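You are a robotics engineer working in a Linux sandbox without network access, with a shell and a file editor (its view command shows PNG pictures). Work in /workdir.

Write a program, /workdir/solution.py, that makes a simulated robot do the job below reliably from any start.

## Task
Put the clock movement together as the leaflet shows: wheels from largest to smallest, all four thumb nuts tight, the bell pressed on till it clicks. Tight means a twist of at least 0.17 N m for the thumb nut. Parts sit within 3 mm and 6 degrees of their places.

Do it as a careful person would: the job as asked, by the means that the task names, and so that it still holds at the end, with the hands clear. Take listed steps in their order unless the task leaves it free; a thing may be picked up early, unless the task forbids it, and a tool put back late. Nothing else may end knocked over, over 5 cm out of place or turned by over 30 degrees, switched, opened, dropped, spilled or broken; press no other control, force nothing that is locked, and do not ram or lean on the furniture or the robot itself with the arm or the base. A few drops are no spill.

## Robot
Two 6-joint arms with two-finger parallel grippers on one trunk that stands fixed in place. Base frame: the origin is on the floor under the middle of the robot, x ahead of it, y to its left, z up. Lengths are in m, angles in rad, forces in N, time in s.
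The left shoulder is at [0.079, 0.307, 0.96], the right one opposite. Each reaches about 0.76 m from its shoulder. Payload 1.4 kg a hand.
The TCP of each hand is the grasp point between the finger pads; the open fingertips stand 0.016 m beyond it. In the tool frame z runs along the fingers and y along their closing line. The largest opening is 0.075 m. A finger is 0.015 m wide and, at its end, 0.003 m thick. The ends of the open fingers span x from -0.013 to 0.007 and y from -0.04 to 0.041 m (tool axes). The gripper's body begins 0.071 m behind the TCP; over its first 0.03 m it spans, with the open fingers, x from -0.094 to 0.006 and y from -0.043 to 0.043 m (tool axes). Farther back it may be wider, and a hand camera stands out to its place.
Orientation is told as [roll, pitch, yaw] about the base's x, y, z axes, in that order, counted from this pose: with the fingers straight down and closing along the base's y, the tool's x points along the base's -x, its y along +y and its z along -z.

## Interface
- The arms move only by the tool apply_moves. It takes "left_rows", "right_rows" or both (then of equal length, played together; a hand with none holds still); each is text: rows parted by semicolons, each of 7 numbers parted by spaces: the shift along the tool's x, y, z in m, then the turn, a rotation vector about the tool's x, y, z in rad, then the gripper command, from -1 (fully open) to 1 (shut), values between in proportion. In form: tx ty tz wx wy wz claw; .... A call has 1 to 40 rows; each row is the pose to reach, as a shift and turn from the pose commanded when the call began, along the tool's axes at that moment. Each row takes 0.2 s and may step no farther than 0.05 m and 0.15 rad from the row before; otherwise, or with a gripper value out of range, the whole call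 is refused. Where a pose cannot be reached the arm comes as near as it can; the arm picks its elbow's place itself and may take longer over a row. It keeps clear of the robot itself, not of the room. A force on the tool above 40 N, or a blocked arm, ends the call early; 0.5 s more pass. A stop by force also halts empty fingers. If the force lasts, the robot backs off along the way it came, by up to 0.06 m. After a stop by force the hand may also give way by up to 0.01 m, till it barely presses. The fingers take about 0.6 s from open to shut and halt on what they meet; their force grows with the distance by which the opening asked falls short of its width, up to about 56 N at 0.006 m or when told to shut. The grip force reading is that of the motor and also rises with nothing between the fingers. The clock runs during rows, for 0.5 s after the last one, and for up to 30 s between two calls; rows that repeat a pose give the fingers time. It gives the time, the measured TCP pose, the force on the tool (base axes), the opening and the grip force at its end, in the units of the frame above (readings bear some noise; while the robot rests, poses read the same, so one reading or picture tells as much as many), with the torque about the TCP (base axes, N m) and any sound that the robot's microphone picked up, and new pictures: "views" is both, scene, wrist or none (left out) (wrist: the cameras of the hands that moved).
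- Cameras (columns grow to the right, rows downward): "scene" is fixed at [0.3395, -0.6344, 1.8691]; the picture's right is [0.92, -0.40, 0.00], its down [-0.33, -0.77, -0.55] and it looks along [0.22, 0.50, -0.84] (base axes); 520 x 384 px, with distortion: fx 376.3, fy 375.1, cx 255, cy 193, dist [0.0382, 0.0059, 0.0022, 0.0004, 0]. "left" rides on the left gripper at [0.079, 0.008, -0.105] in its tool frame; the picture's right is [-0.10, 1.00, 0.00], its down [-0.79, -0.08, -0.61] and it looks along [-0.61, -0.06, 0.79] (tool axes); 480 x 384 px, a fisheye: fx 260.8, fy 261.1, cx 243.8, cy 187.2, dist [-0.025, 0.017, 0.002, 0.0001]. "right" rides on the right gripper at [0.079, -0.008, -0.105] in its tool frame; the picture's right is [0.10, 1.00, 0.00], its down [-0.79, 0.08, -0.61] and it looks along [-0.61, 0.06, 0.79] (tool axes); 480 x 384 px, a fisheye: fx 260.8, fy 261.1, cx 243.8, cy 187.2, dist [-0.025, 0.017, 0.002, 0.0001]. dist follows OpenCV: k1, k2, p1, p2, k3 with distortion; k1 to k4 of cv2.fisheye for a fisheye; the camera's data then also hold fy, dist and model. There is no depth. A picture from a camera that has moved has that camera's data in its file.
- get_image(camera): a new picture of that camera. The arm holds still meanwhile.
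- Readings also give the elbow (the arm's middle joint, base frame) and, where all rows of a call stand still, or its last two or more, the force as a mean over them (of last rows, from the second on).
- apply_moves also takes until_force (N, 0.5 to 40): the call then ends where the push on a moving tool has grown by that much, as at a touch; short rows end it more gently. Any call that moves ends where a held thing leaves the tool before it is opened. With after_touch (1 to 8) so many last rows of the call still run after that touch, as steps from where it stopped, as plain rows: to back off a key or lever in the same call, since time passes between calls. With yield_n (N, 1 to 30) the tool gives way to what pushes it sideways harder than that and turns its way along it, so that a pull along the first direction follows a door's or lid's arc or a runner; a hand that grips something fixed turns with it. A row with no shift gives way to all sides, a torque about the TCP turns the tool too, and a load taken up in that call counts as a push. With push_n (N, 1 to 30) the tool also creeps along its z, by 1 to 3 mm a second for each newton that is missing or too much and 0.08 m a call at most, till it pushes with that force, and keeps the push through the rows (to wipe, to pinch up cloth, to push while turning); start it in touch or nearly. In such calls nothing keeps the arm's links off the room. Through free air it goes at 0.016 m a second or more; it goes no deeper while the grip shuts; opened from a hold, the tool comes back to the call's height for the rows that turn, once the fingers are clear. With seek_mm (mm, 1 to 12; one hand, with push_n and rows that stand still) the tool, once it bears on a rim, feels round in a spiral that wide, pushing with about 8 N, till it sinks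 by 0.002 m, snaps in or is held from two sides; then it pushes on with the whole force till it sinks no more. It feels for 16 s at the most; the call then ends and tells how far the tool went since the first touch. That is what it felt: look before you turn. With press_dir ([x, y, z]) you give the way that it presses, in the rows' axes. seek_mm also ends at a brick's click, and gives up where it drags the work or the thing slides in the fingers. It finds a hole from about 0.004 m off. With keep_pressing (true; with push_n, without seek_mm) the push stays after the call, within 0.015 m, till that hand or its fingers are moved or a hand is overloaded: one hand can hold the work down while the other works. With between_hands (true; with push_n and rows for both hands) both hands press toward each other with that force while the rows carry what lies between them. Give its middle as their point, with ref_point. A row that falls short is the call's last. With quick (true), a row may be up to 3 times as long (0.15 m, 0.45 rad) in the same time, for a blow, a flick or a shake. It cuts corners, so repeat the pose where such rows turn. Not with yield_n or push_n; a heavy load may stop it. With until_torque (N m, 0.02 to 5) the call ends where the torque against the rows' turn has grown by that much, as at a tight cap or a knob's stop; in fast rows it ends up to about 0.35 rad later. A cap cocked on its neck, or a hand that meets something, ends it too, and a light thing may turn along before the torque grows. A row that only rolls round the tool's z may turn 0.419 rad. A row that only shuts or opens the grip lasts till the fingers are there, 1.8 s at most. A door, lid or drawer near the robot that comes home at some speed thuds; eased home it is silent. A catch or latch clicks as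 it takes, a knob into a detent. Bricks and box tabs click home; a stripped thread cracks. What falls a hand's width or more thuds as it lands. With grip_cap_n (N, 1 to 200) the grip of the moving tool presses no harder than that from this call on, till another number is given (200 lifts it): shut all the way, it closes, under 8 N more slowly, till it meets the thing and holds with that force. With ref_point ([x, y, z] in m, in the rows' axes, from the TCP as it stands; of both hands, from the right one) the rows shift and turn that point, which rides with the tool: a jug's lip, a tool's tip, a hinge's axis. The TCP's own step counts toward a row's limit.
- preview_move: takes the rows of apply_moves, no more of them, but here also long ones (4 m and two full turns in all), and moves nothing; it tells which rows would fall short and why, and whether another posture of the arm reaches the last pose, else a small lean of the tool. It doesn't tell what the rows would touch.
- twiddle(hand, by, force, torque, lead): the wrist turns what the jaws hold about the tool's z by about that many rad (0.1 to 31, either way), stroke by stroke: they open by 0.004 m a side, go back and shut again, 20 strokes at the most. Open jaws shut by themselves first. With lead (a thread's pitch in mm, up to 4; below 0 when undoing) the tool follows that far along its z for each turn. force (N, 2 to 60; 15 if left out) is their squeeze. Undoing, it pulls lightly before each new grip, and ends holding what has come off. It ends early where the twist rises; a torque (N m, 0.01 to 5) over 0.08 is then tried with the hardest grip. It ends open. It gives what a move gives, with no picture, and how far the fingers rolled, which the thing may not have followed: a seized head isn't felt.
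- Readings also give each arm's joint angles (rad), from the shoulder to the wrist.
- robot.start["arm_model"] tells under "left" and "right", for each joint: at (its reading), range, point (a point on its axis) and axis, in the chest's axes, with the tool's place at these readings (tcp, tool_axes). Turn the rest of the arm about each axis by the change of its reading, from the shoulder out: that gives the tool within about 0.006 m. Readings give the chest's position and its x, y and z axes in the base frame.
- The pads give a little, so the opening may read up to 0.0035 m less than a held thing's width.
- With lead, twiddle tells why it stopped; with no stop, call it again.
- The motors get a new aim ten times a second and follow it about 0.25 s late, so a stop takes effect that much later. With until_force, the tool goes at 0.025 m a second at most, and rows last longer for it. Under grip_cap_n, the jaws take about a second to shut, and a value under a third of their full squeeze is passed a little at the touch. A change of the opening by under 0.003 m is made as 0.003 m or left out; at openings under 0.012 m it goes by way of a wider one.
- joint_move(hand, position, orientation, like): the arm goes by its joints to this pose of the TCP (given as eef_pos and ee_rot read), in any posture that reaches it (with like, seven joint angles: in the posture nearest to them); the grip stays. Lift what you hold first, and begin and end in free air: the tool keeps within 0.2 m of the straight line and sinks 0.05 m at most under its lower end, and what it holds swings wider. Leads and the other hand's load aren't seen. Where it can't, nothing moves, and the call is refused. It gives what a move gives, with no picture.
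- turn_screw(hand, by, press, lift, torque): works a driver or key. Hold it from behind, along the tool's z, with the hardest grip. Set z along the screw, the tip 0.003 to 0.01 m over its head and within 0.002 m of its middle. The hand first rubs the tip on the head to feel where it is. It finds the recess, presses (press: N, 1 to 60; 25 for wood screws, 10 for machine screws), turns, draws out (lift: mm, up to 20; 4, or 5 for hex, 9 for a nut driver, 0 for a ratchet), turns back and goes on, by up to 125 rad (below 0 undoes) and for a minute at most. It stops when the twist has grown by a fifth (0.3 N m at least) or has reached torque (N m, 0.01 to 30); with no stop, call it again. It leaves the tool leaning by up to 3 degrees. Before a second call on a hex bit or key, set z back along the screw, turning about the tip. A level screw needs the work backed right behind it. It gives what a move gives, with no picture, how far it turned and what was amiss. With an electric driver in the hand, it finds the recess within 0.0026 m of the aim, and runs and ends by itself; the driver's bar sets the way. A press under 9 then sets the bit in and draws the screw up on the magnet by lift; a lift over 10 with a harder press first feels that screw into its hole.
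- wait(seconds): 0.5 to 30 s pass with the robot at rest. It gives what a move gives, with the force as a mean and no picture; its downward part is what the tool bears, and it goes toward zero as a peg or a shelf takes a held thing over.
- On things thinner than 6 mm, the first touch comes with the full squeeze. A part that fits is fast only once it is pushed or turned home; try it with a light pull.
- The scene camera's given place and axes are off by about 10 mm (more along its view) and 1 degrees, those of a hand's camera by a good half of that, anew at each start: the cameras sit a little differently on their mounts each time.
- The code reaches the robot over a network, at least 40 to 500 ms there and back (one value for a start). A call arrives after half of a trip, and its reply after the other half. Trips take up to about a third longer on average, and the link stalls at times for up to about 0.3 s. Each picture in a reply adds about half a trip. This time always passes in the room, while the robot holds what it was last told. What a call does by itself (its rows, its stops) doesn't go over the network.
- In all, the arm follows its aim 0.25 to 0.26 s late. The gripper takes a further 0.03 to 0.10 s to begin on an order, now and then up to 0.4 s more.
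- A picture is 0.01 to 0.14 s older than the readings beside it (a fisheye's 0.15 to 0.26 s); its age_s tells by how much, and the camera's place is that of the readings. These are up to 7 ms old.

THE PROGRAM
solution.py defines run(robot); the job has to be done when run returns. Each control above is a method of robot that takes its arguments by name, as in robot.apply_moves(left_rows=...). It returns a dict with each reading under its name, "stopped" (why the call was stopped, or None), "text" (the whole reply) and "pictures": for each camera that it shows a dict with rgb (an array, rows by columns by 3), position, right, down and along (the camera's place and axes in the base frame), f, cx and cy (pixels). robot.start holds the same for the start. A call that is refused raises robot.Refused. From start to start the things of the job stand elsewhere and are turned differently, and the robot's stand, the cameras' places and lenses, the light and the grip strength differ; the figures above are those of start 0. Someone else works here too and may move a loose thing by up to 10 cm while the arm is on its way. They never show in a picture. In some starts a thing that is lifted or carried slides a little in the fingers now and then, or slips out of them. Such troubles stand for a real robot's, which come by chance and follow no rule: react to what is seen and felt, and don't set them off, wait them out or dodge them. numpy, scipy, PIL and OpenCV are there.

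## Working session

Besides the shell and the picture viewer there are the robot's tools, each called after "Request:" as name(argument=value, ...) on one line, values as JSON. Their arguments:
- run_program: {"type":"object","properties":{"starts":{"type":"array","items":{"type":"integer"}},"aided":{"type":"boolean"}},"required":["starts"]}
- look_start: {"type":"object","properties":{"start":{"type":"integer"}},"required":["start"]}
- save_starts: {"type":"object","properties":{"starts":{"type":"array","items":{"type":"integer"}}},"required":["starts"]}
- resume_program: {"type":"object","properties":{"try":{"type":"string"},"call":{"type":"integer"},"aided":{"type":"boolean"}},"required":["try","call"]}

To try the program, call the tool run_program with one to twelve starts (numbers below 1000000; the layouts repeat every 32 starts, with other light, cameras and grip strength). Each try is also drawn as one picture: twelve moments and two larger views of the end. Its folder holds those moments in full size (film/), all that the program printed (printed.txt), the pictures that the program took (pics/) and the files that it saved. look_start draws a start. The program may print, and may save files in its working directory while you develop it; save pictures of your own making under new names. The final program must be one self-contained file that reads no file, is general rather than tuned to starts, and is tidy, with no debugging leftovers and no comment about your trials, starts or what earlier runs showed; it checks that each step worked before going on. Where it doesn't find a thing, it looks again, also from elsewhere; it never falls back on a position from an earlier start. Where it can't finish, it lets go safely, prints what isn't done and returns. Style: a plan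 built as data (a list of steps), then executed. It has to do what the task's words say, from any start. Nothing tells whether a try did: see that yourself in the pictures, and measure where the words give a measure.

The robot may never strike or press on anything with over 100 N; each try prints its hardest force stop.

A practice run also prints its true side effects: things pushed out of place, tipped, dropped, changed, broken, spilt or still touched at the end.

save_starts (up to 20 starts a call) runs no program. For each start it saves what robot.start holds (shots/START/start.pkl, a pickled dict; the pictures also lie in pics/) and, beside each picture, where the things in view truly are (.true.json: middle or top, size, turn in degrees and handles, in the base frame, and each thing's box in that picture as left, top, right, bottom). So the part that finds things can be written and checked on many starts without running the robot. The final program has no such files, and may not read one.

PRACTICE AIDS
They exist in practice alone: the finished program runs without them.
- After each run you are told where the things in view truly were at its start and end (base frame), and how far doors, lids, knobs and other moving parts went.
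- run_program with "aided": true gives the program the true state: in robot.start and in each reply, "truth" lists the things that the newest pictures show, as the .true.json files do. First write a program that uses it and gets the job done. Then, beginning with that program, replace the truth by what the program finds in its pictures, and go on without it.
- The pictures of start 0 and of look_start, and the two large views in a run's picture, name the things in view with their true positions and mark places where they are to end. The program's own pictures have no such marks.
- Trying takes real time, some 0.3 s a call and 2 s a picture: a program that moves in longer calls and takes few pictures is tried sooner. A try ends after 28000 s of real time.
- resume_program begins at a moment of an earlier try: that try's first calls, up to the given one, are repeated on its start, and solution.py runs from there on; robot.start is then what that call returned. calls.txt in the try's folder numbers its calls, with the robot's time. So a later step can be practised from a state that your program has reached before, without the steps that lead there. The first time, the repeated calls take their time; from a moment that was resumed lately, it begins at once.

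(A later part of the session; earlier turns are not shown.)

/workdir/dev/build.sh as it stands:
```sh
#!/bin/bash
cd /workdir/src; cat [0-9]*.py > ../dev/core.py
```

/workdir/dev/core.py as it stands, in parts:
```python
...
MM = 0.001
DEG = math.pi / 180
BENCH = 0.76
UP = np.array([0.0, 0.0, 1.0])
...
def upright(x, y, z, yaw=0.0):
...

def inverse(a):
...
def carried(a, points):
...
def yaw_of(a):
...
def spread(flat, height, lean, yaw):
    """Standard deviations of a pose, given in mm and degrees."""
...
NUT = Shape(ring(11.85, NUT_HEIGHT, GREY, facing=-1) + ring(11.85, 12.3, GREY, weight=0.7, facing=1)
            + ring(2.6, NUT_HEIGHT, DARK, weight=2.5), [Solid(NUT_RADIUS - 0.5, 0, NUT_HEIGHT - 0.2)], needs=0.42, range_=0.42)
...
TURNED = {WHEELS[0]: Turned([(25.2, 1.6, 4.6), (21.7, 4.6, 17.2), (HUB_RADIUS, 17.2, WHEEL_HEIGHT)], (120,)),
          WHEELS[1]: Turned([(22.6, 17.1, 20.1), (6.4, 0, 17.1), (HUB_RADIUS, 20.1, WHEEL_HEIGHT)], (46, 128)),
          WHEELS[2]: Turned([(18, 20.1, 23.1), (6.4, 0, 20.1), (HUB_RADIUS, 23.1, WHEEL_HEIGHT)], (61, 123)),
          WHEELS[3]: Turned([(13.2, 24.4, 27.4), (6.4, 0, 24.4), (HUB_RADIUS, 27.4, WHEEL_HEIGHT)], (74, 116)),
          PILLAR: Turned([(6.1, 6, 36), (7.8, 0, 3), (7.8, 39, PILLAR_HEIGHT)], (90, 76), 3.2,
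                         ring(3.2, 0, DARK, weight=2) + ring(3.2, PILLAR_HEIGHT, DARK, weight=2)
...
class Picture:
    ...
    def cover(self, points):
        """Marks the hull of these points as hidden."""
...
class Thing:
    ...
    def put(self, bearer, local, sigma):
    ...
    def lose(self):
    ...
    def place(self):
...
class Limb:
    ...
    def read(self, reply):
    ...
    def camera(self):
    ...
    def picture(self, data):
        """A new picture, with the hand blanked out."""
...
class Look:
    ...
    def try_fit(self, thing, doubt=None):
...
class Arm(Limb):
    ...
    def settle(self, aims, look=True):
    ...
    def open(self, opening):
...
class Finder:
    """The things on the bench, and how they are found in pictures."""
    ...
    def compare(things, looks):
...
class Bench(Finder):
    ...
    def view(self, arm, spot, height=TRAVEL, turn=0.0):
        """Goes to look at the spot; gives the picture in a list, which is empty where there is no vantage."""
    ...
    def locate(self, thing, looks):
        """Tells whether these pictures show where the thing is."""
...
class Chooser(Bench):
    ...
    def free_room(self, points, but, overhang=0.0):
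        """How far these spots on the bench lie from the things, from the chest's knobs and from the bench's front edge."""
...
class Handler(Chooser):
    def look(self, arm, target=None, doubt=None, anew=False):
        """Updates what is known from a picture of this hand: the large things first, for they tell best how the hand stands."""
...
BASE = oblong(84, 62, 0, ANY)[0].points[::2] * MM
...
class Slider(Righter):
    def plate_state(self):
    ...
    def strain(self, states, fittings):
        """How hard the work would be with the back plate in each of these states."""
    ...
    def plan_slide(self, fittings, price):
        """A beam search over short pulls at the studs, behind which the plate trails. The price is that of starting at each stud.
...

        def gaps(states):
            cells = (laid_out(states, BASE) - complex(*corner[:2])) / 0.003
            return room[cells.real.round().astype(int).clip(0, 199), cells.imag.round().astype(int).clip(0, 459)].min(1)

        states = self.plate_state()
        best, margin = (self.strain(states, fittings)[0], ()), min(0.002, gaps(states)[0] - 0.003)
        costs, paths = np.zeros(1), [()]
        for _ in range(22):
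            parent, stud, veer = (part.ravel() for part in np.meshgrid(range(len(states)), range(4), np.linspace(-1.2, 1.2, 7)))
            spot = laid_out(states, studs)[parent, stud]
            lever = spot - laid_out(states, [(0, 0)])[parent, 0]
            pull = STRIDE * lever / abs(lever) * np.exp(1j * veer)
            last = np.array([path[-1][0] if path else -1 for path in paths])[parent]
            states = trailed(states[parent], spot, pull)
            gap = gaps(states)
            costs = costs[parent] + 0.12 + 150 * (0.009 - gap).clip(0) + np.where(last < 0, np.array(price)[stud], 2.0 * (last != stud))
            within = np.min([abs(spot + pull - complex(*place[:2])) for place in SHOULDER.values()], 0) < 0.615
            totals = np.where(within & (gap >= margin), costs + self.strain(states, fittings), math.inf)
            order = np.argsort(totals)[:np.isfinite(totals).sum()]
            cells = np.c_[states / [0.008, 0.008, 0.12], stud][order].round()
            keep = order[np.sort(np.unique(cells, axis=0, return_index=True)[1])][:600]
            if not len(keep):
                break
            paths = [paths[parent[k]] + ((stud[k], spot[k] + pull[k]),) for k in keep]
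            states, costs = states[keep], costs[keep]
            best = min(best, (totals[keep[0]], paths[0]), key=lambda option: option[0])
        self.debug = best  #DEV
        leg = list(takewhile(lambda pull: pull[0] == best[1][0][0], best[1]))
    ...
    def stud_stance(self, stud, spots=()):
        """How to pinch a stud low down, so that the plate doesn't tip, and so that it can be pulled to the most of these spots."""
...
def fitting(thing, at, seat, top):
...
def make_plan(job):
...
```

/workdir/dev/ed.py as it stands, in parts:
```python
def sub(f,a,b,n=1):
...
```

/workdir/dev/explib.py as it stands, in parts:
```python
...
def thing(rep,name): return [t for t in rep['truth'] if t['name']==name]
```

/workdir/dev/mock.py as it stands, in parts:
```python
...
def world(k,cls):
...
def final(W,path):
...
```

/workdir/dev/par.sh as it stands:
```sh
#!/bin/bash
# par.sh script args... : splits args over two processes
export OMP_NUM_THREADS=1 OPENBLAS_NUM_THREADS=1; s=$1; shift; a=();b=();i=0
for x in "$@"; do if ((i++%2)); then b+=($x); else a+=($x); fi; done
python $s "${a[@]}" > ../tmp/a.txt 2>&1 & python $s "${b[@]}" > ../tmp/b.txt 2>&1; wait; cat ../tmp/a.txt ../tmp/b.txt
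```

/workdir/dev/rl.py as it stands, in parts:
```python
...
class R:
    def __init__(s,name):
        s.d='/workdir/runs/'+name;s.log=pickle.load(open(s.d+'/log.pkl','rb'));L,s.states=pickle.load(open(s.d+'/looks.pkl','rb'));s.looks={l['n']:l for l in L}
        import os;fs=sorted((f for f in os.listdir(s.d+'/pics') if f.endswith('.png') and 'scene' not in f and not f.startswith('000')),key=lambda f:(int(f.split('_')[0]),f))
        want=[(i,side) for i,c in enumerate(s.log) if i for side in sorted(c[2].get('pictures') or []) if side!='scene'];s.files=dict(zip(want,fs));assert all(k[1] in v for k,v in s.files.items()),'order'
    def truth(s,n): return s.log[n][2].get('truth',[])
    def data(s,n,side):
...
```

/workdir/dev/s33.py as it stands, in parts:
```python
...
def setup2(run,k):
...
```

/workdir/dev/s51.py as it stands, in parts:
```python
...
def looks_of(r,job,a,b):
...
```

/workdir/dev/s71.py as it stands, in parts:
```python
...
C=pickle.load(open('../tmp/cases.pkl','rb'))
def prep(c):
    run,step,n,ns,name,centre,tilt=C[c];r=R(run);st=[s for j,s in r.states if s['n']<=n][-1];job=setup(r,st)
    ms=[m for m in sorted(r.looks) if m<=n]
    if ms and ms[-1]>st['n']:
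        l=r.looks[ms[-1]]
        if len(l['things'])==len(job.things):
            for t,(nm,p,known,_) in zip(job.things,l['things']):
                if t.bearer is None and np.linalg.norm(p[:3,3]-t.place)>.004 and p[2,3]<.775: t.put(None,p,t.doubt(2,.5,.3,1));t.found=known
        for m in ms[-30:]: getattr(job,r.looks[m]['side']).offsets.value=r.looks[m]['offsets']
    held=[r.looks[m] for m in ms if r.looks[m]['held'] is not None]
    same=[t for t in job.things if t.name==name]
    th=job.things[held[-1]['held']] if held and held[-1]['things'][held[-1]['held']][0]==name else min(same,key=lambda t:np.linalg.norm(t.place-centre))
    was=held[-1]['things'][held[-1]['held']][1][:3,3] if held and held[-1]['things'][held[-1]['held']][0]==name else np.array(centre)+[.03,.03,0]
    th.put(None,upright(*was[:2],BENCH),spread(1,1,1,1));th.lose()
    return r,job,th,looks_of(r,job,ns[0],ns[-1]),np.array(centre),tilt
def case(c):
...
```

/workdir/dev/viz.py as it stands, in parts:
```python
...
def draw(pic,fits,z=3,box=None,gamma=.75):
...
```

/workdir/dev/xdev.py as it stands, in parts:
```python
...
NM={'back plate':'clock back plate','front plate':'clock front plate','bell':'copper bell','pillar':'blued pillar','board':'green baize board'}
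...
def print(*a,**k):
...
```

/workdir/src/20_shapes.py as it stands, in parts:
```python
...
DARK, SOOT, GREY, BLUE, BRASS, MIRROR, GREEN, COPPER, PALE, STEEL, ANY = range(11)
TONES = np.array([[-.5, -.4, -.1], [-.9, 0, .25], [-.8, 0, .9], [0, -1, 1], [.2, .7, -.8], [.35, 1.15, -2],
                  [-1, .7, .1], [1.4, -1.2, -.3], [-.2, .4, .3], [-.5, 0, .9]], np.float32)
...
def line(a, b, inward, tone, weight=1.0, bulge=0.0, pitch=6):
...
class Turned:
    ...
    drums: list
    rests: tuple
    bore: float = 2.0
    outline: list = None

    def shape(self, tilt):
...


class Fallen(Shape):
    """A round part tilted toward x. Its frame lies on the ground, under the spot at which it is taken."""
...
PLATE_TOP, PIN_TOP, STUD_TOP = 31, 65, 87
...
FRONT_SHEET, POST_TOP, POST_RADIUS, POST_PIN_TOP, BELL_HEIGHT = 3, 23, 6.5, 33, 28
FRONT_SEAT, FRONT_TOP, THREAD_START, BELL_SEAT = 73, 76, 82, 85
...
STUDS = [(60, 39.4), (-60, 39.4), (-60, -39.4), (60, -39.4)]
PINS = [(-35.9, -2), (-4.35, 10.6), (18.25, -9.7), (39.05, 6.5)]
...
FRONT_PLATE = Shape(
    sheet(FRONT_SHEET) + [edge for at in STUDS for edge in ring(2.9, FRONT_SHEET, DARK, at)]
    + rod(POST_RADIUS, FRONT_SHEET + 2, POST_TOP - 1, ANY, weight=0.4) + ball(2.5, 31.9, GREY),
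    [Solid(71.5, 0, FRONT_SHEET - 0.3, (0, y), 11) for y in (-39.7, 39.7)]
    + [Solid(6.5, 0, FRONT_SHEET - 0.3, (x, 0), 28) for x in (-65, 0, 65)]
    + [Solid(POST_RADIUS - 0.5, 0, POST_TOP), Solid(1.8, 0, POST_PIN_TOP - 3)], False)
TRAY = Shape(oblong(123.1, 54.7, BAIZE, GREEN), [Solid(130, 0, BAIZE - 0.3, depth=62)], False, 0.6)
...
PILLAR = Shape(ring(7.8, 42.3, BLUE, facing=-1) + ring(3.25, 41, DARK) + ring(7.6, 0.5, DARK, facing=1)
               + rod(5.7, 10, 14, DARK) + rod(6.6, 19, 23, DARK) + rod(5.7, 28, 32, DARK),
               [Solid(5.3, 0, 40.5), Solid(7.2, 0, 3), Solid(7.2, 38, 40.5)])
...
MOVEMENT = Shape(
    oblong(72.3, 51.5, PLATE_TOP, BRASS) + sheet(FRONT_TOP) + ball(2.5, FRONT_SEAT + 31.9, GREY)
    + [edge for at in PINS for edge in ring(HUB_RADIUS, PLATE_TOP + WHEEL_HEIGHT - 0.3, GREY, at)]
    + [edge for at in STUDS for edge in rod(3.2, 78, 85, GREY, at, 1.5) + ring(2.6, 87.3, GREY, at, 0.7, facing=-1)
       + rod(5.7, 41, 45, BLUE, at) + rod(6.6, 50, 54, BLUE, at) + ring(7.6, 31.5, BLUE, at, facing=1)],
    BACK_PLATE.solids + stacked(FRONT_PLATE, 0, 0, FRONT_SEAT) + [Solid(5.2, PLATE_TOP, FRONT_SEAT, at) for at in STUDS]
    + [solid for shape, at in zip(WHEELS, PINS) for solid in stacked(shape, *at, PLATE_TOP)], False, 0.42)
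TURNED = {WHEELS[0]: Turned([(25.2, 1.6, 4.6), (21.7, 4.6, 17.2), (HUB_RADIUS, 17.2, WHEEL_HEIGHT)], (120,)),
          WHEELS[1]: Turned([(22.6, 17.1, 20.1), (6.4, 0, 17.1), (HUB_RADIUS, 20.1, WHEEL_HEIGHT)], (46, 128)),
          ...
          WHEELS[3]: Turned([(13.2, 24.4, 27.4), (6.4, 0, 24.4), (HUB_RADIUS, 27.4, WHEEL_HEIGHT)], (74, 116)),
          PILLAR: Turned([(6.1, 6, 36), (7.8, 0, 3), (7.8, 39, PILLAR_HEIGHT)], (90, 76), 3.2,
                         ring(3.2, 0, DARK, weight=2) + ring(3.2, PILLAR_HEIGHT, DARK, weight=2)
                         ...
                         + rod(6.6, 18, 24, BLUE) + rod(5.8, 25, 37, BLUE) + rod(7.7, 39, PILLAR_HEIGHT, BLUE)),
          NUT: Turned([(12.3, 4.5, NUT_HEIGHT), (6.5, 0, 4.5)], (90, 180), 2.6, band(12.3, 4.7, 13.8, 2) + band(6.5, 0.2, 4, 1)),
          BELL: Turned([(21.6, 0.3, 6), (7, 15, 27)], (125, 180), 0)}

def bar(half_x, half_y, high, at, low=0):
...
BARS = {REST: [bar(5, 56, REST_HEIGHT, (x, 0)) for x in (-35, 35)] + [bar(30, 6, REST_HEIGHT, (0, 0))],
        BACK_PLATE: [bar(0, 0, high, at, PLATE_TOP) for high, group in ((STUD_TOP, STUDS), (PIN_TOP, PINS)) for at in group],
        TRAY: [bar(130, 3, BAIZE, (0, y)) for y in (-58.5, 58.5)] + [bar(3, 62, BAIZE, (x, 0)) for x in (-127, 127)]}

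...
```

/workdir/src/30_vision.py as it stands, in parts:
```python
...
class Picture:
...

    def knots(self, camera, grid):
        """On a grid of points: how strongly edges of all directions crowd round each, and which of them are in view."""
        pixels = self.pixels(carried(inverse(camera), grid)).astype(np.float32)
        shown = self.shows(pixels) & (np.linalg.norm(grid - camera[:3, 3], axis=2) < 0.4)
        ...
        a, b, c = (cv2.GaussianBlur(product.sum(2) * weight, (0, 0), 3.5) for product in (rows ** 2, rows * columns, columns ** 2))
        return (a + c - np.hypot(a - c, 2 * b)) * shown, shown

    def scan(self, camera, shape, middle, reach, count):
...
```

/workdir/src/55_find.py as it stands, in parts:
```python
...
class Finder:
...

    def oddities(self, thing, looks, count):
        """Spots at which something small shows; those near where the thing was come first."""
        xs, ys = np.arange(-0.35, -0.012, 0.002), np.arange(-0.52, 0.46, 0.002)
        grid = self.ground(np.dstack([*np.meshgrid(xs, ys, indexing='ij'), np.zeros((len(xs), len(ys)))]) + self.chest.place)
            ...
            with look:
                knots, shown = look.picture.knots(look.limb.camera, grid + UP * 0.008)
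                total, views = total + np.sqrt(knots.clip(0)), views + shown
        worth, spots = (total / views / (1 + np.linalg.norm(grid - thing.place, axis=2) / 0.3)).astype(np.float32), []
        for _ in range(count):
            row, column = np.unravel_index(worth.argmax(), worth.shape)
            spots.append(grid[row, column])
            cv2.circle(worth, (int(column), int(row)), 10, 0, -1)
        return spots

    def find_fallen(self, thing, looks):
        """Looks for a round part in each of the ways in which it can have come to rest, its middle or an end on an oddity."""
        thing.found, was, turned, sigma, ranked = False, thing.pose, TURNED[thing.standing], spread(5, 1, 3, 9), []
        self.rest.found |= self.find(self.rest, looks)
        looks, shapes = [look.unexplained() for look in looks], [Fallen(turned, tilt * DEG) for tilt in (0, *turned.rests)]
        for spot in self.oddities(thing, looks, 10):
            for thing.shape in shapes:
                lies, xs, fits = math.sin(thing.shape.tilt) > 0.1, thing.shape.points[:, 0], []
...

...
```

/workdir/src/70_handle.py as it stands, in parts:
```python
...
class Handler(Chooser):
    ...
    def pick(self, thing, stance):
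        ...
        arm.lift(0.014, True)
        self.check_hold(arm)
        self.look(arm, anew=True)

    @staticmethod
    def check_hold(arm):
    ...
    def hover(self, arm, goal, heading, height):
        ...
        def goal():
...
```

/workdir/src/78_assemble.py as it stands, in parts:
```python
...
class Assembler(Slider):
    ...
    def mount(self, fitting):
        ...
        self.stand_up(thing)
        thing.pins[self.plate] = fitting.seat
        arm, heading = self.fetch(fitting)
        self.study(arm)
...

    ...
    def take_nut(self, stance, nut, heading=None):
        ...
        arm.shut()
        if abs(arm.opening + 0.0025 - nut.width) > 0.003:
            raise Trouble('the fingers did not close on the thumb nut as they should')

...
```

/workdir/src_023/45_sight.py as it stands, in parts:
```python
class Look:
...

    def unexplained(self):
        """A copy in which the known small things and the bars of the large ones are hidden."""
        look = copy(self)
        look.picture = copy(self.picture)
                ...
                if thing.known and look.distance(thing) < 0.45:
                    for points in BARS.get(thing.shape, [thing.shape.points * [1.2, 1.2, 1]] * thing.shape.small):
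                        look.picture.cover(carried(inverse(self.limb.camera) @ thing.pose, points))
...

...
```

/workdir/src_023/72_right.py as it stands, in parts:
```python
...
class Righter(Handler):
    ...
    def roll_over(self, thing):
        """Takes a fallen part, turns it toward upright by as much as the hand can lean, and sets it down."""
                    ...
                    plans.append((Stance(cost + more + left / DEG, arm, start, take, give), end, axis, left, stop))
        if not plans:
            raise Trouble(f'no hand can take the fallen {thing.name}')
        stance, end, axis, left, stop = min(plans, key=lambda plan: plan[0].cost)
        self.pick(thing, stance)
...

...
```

View /workdir/tmp/m.png

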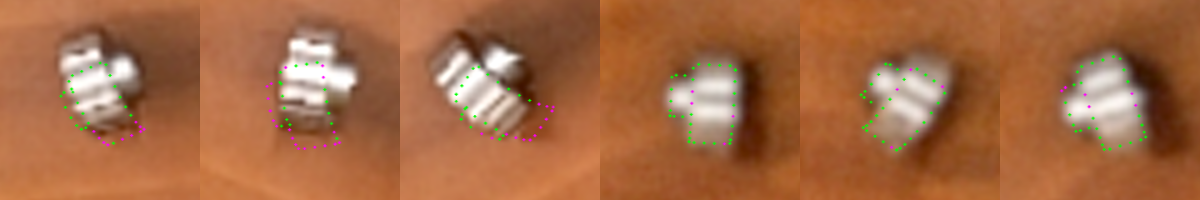

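```bash
cd /workdir/dev; cat > s75.py <<'EOF'
from s71 import *
r,job,th,L,centre,tilt=prep(2);print(C[2][:4],centre,[(t.name[:5],t is th,t.known,(t.place[:2]/MM).round()) for t in job.nuts+[job.bell]])
job.compare([o for o in job.things if o is not job.chest],L)
for lk in L:
    with lk: print([(t.name[:5],round(f.score,2)) for t,f in lk.fits.items()])
th.shape=Fallen(TURNED[NUT],90*DEG)
for yaw in (105,285):
  for dx,dy in ((0,0),(6,0),(0,6),(-6,0),(0,-6)):
    th.put(None,upright(centre[0]+dx*MM,centre[1]+dy*MM,BENCH,yaw*DEG),spread(5,1,3,9));o=[]
    for lk in L:
        with lk: f=lk.try_fit(th);o.append('%.0f/%.0f %s'%(f.score*100,f.shown*100,((lk.limb.camera@f.pose)[:3,3]/MM).round()))
    print(yaw,*o)
EOF
python s75.py
```

```text
('021_start1', 2, 41, [42, 43, 44]) [ 0.4 -0.4  0.8] [('thumb', True, False, array([ 379., -366.])), ('thumb', False, True, array([ 461., -177.])), ('thumb', False, True, array([ 448., -422.])), ('thumb', False, True, array([ 457., -310.])), ('bell', False, True, array([510., -80.]))]
[('plate', np.float64(0.6)), ('front', np.float64(0.61)), ('thumb', np.float64(0.79)), ('thumb', np.float64(0.88)), ('thumb', np.float64(0.87))]
[('plate', np.float64(0.68)), ('front', np.float64(0.62)), ('thumb', np.float64(0.81)), ('thumb', np.float64(0.9)), ('thumb', np.float64(0.87))]
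[('plate', np.float64(0.46)), ('front', np.float64(0.69)), ('thumb', np.float64(0.88)), ('thumb', np.float64(0.9)), ('thumb', np.float64(0.88))]
105 38/94 [ 378. -359.  759.] 42/95 [ 378. -357.  759.] 57/94 [ 376. -363.  759.]
105 20/93 [ 386. -362.  759.] 17/93 [ 402. -355.  760.] 18/96 [ 387. -364.  759.]
105 40/91 [ 378. -359.  759.] 37/95 [ 379. -356.  759.] 42/92 [ 378. -362.  759.]
105 59/93 [ 374. -361.  759.] 55/96 [ 373. -359.  759.] 76/95 [ 374. -363.  759.]
105 63/93 [ 375. -361.  759.] 53/96 [ 374. -359.  759.] 48/94 [ 375. -363.  759.]
285 39/96 [ 378. -361.  759.] 37/96 [ 377. -359.  759.] 34/96 [ 381. -368.  759.]
285 27/93 [ 388. -361.  759.] 21/94 [ 386. -358.  759.] 17/95 [ 394. -351.  760.]
285 33/94 [ 381. -362.  759.] 35/95 [ 380. -360.  759.] 16/95 [ 393. -351.  760.]
285 73/95 [ 374. -362.  759.] 64/95 [ 373. -361.  759.] 73/97 [ 374. -365.  760.]
285 72/95 [ 375. -362.  759.] 39/95 [ 378. -360.  759.] 43/97 [ 377. -365.  759.]
```

```bash
cd /workdir/dev; cat > /tmp/e10.py <<'EOF'
import sys,re;sys.path.insert(0,'/workdir/dev')
from ed import sub
sub('45_sight.py','''    def unexplained(self):
        """A copy in which the known small things and the bars of the large ones are hidden."""
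''','''    def unexplained(self, bars):
        """A copy in which the known small things and these bars of the large ones are hidden."""
''')
sub('45_sight.py',"for points in BARS.get(thing.shape,","for points in bars.get(thing.shape,")
sub('55_find.py',"""        looks, shapes = [look.unexplained() for look in looks], [Fallen(turned, tilt * DEG) for tilt in (0, *turned.rests)]
        for spot in self.oddities(thing, looks, 10):
""","""        looks = [look.unexplained({} if thing.standing is PILLAR else BARS) for look in looks]
        shapes = [Fallen(turned, tilt * DEG) for tilt in (0, *turned.rests)]
        for spot in self.oddities(thing, looks, turned.tone):
""")
sub('55_find.py',"spread(5, 1, 3, 9), []","spread(5, 2, 3, 9), []")
sub('55_find.py','''    def oddities(self, thing, looks, count):
        """Spots at which something small shows; those near where the thing was come first."""
''','''    def oddities(self, thing, looks, tone):
        """Spots at which something small shows, by its edges or by its tone; those near where the thing was come first."""
''')
sub('55_find.py',"""                knots, shown = look.picture.knots(look.limb.camera, grid + UP * 0.008)
                total, views = total + np.sqrt(knots.clip(0)), views + shown
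        worth, spots = (total / views / (1 + np.linalg.norm(grid - thing.place, axis=2) / 0.3)).astype(np.float32), []
        for _ in range(count):
            row, column = np.unravel_index(worth.argmax(), worth.shape)
            spots.append(grid[row, column])
            cv2.circle(worth, (int(column), int(row)), 10, 0, -1)
        return spots
""","""                signs, shown = look.picture.signs(look.limb.camera, grid + UP * 0.01, tone)
                total, views = total + np.sqrt(signs.clip(0)), views + shown
        worths, spots = total / views / (1 + np.linalg.norm(grid - thing.place, axis=2) / 0.3), []
        for worth, count in zip(worths.astype(np.float32), (4, 8)):
            for _ in range(count):
                row, column = np.unravel_index(worth.argmax(), worth.shape)
                if all(np.linalg.norm(grid[row, column] - spot) > 0.005 for spot in spots):
                    spots.append(grid[row, column])
                cv2.circle(worth, (int(column), int(row)), 10, 0, -1)
        return spots
""")
sub('30_vision.py','''    def knots(self, camera, grid):
        """On a grid of points: how strongly edges of all directions crowd round each, and which of them are in view."""
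''','''    def signs(self, camera, grid, tone):
        """On a grid of points: how much each stands out by this tone, how strongly edges of all directions crowd round it,
        and which of them are in view."""
''')
sub('30_vision.py',"""        return (a + c - np.hypot(a - c, 2 * b)) * shown, shown
""","""        blob = cv2.morphologyEx(level @ TONES[tone], cv2.MORPH_TOPHAT, np.ones((17, 17))) * shown
        return np.array([cv2.GaussianBlur(blob, (0, 0), 3), a + c - np.hypot(a - c, 2 * b)]) * shown, shown
""")
sub('20_shapes.py',"""    bore: float = 2.0
    outline: list = None
""","""    tone: int = STEEL
    bore: float = 2.0
    outline: list = None
""")
sub('20_shapes.py',"(90, 76), 3.2,","(90, 76), BLUE, 3.2,")
sub('20_shapes.py',"(90, 180), 2.6,","(90, 180), STEEL, 2.6,")
sub('20_shapes.py',"(125, 180), 0)}","(125, 180), COPPER, 0)}")
sub('20_shapes.py',"WHEEL_HEIGHT)], (120,)),","WHEEL_HEIGHT)], (120,), BRASS),")
EOF
python /tmp/e10.py; ./build.sh
python - <<'EOF'
s=open('/workdir/dev/s71.py').read()
s=s.replace("    return r,job,th,looks_of(r,job,ns[0],ns[-1]),np.array(centre),tilt","""    centre=np.array(centre);near=sorted([(np.linalg.norm(t.place[:2]-centre[:2]),*(t.place[:2]-np.array(x['centre'][:2]))) for t in job.things if t.known and t.bearer is None and t not in (job.chest,job.rest) for i in ns for x in r.truth(i) if x['name']==NM.get(t.name,t.name) and 'centre' in x and np.linalg.norm(t.place[:2]-x['centre'][:2])<.03])
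    if near: centre[:2]+=np.median(np.array(near)[:6,1:],0)
    return r,job,th,looks_of(r,job,ns[0],ns[-1]),centre,tilt""")
open('/workdir/dev/s71.py','w').write(s)
EOF
timeout 575 ./par.sh s71.py 0 1 2 3 4 5 12 7 9 13 18 23 24 26 34 35 36 16 | sort -n
```

```text
 0 bel125 ok   13/125 r0.77 n-1.00 f-1.00 36s
 1 thu180 ok    2/180 r0.86 n0.33 f0.25  6s
 2 thu 90 ok    1/ 90 r1.01 n-1.00 f0.47  6s
 3 thu180 ok    1/180 r1.02 n0.86 f0.45  6s
 4 pil 90 ok    1/ 90 r0.82 n-1.00 f-0.19 46s
 5 pil 90 ok    6/ 76 r0.87 n-1.00 f-0.29 43s
 7 bel125 ok   11/125 r0.76 n-1.00 f-1.00 25s
 9 mid 61 ok    4/ 61 r0.80 n0.59 f-0.27 79s
12 bel126 ---  54/  0 r0.28 n-0.08 f0.11 34s
13 mid 62 ok    1/ 61 r0.48 n0.15 f0.00 43s
16 bel127 ok   13/125 r0.83 n-1.00 f-1.00 38s
18 sma 73 BAD   8/116 r0.42 n0.44 f0.00 59s
23 sma 73 --- 238/  0 r0.09 n0.24 f0.00 51s
24 pil 90 ok    2/ 90 r0.98 n-1.00 f-0.30 48s
26 bel125 ok    9/125 r0.93 n-1.00 f-1.00 41s
34 pil107 ok    1/ 76 r0.37 n-1.00 f0.03 52s
35 thu180 ok    2/180 r0.50 n0.37 f0.40  8s
36 thu 90 ok    3/ 90 r0.75 n0.20 f-1.00  6s
```

```bash
cd /workdir/dev; cat > s76.py <<'EOF'
"""false finds: blank the true thing and see what is found instead"""
from s71 import *
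ims=[]
for c in map(int,sys.argv[1:]):
    r,job,th,L,centre,tilt=prep(c);job.compare([o for o in job.things if o is not job.chest],L)
    for lk in L:
        with lk: lk.picture.cover(carried(inverse(lk.limb.camera),centre+np.array([[x,y,z] for x in (-.022,.022) for y in (-.022,.022) for z in (-.012,.012)])))
    ev=Finder.evidence;E=[]
    def e2(s,t,looks,most=3,trial=False):
        v=ev(s,t,looks,most,trial)
        if t is th and not trial: E.append((v,t.place/MM,getattr(t.shape,'tilt',-1)/DEG,[(lk,lk.fits[t]) for lk in looks if t in lk.fits]))
        return v
    Finder.evidence=e2;ok=job.locate(th,L);Finder.evidence=ev
    v,p,t,F=max(E,key=lambda e:e[0]);print(c,ok,'%.2f'%v,p,round(t))
    ims+=[cv2.resize(draw(lk.picture,[f],4,(64,64)),(200,200)) for lk,f in (F*2)[:2]]
cv2.imwrite('../tmp/m%s.png'%sys.argv[1],np.hstack(ims))
EOF
./par.sh s76.py 1 2 3 35 36 1; python -c "
import cv2,numpy as np
cv2.imwrite('../tmp/m.png',np.vstack([cv2.imread('../tmp/m1.png'),cv2.imread('../tmp/m2.png')]))"
```

```text
1 False 0.32 [508.8  93.6 785. ] 90
3 True 0.45 [ 381.6 -235.8  773.3] 0
36 False 0.03 [ 328.8 -368.6  760. ] -57
2 True 0.57 [ 398.9 -124.   772.5] 0
35 True 0.46 [ 552.  -158.4  786.4] 90
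1 False 0.32 [508.8  93.6 785. ] 90
```

View /workdir/tmp/m.png

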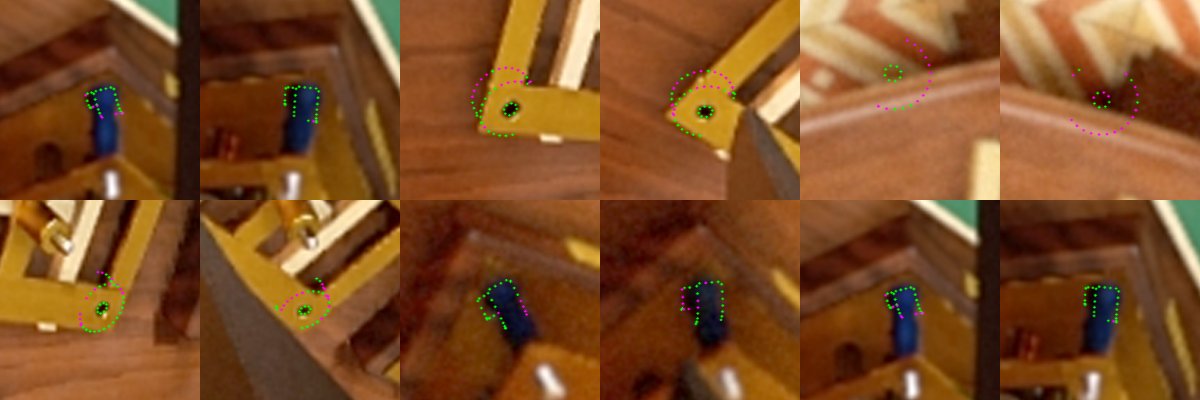

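```bash
cd /workdir/dev; cat > /tmp/e11.py <<'EOF'
import sys,re;sys.path.insert(0,'/workdir/dev')
from ed import sub
sub('20_shapes.py',"""        TRAY: [bar(130""","""        FRONT_PLATE: [bar(0, 0, FRONT_SHEET, at) for at in STUDS] + [bar(3, 3, POST_PIN_TOP, (0, 0))],
        MOVEMENT: [bar(half, half, high, at, PLATE_TOP) for half, high in ((3, FRONT_SEAT - 8), (0, STUD_TOP)) for at in STUDS]
        + [bar(3, 3, FRONT_SEAT, at, FRONT_SEAT - 3) for at in PINS] + [bar(0, 0, FRONT_SEAT + POST_PIN_TOP, (0, 0), FRONT_TOP)],
        TRAY: [bar(130""")
sub('78_assemble.py',"""        thing.pins[self.plate] = fitting.seat
""","")
sub('70_handle.py',"""        self.check_hold(arm)
        arm.settle(arm.line(self.hover(arm, goal(), heading, 0.018)))
""","""        self.check_hold(arm)
        fitting.thing.pins[self.plate] = fitting.seat
        arm.settle(arm.line(self.hover(arm, goal(), heading, 0.018)))
""")
sub('78_assemble.py',"""        if abs(arm.opening + 0.0025 - nut.width) > 0.003:
""","""        if arm.opening < nut.width / 2 and not nut.fast:
            nut.pins.clear()
            nut.lose()
        if abs(arm.opening + 0.0025 - nut.width) > 0.003:
""")
sub('72_right.py',"""        if not plans:
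""","""        if not plans:
            thing.lose()
""")
EOF
python /tmp/e11.py; ./build.sh
cat > s77.py <<'EOF'
from s71 import *
class Stop(Exception): pass
for c in map(int,sys.argv[1:]):
    r,job,th,L,centre,tilt=prep(c);ok=job.locate(th,L)
    if not ok or not th.fallen: print(c,ok);continue
    def pick(t,s): raise Stop('%s t%.0f take%.0f give%.0f c%.0f'%(s.arm.side,s.tilt/DEG,s.take/DEG,s.give/DEG,s.cost))
    job.pick=pick;p=th.place/MM;t=th.shape.tilt/DEG;y=yaw_of(th.pose)/DEG
    try: job.roll_over(th)
    except (Stop,Trouble) as e: print(c,th.name,p,'tilt %.0f yaw %.0f'%(t,y),e)
EOF
./par.sh s77.py 34 13 36 18 35 1
```

```text
34 pillar [457.1 181.3 760.3] tilt 76 yaw -20 left t-10 take-20 give-11 c55
36 thumb nut [ 422.9 -467.8  761.9] tilt 90 yaw 63 right t-40 take63 give43 c30
35 thumb nut [ 574.4 -329.3  761.6] tilt 180 yaw -2 right t35 take-3 give-114 c133
13 middle wheel [484.1 269.2 758.8] tilt 61 yaw 49 left t-15 take49 give-81 c21
18 small wheel [479.1 166.3 759.2] tilt 116 yaw 39 left t-15 take39 give37 c94
1 thumb nut [459.9 -32.9 760.4] tilt 180 yaw 1 right t-35 take124 give72 c129
```

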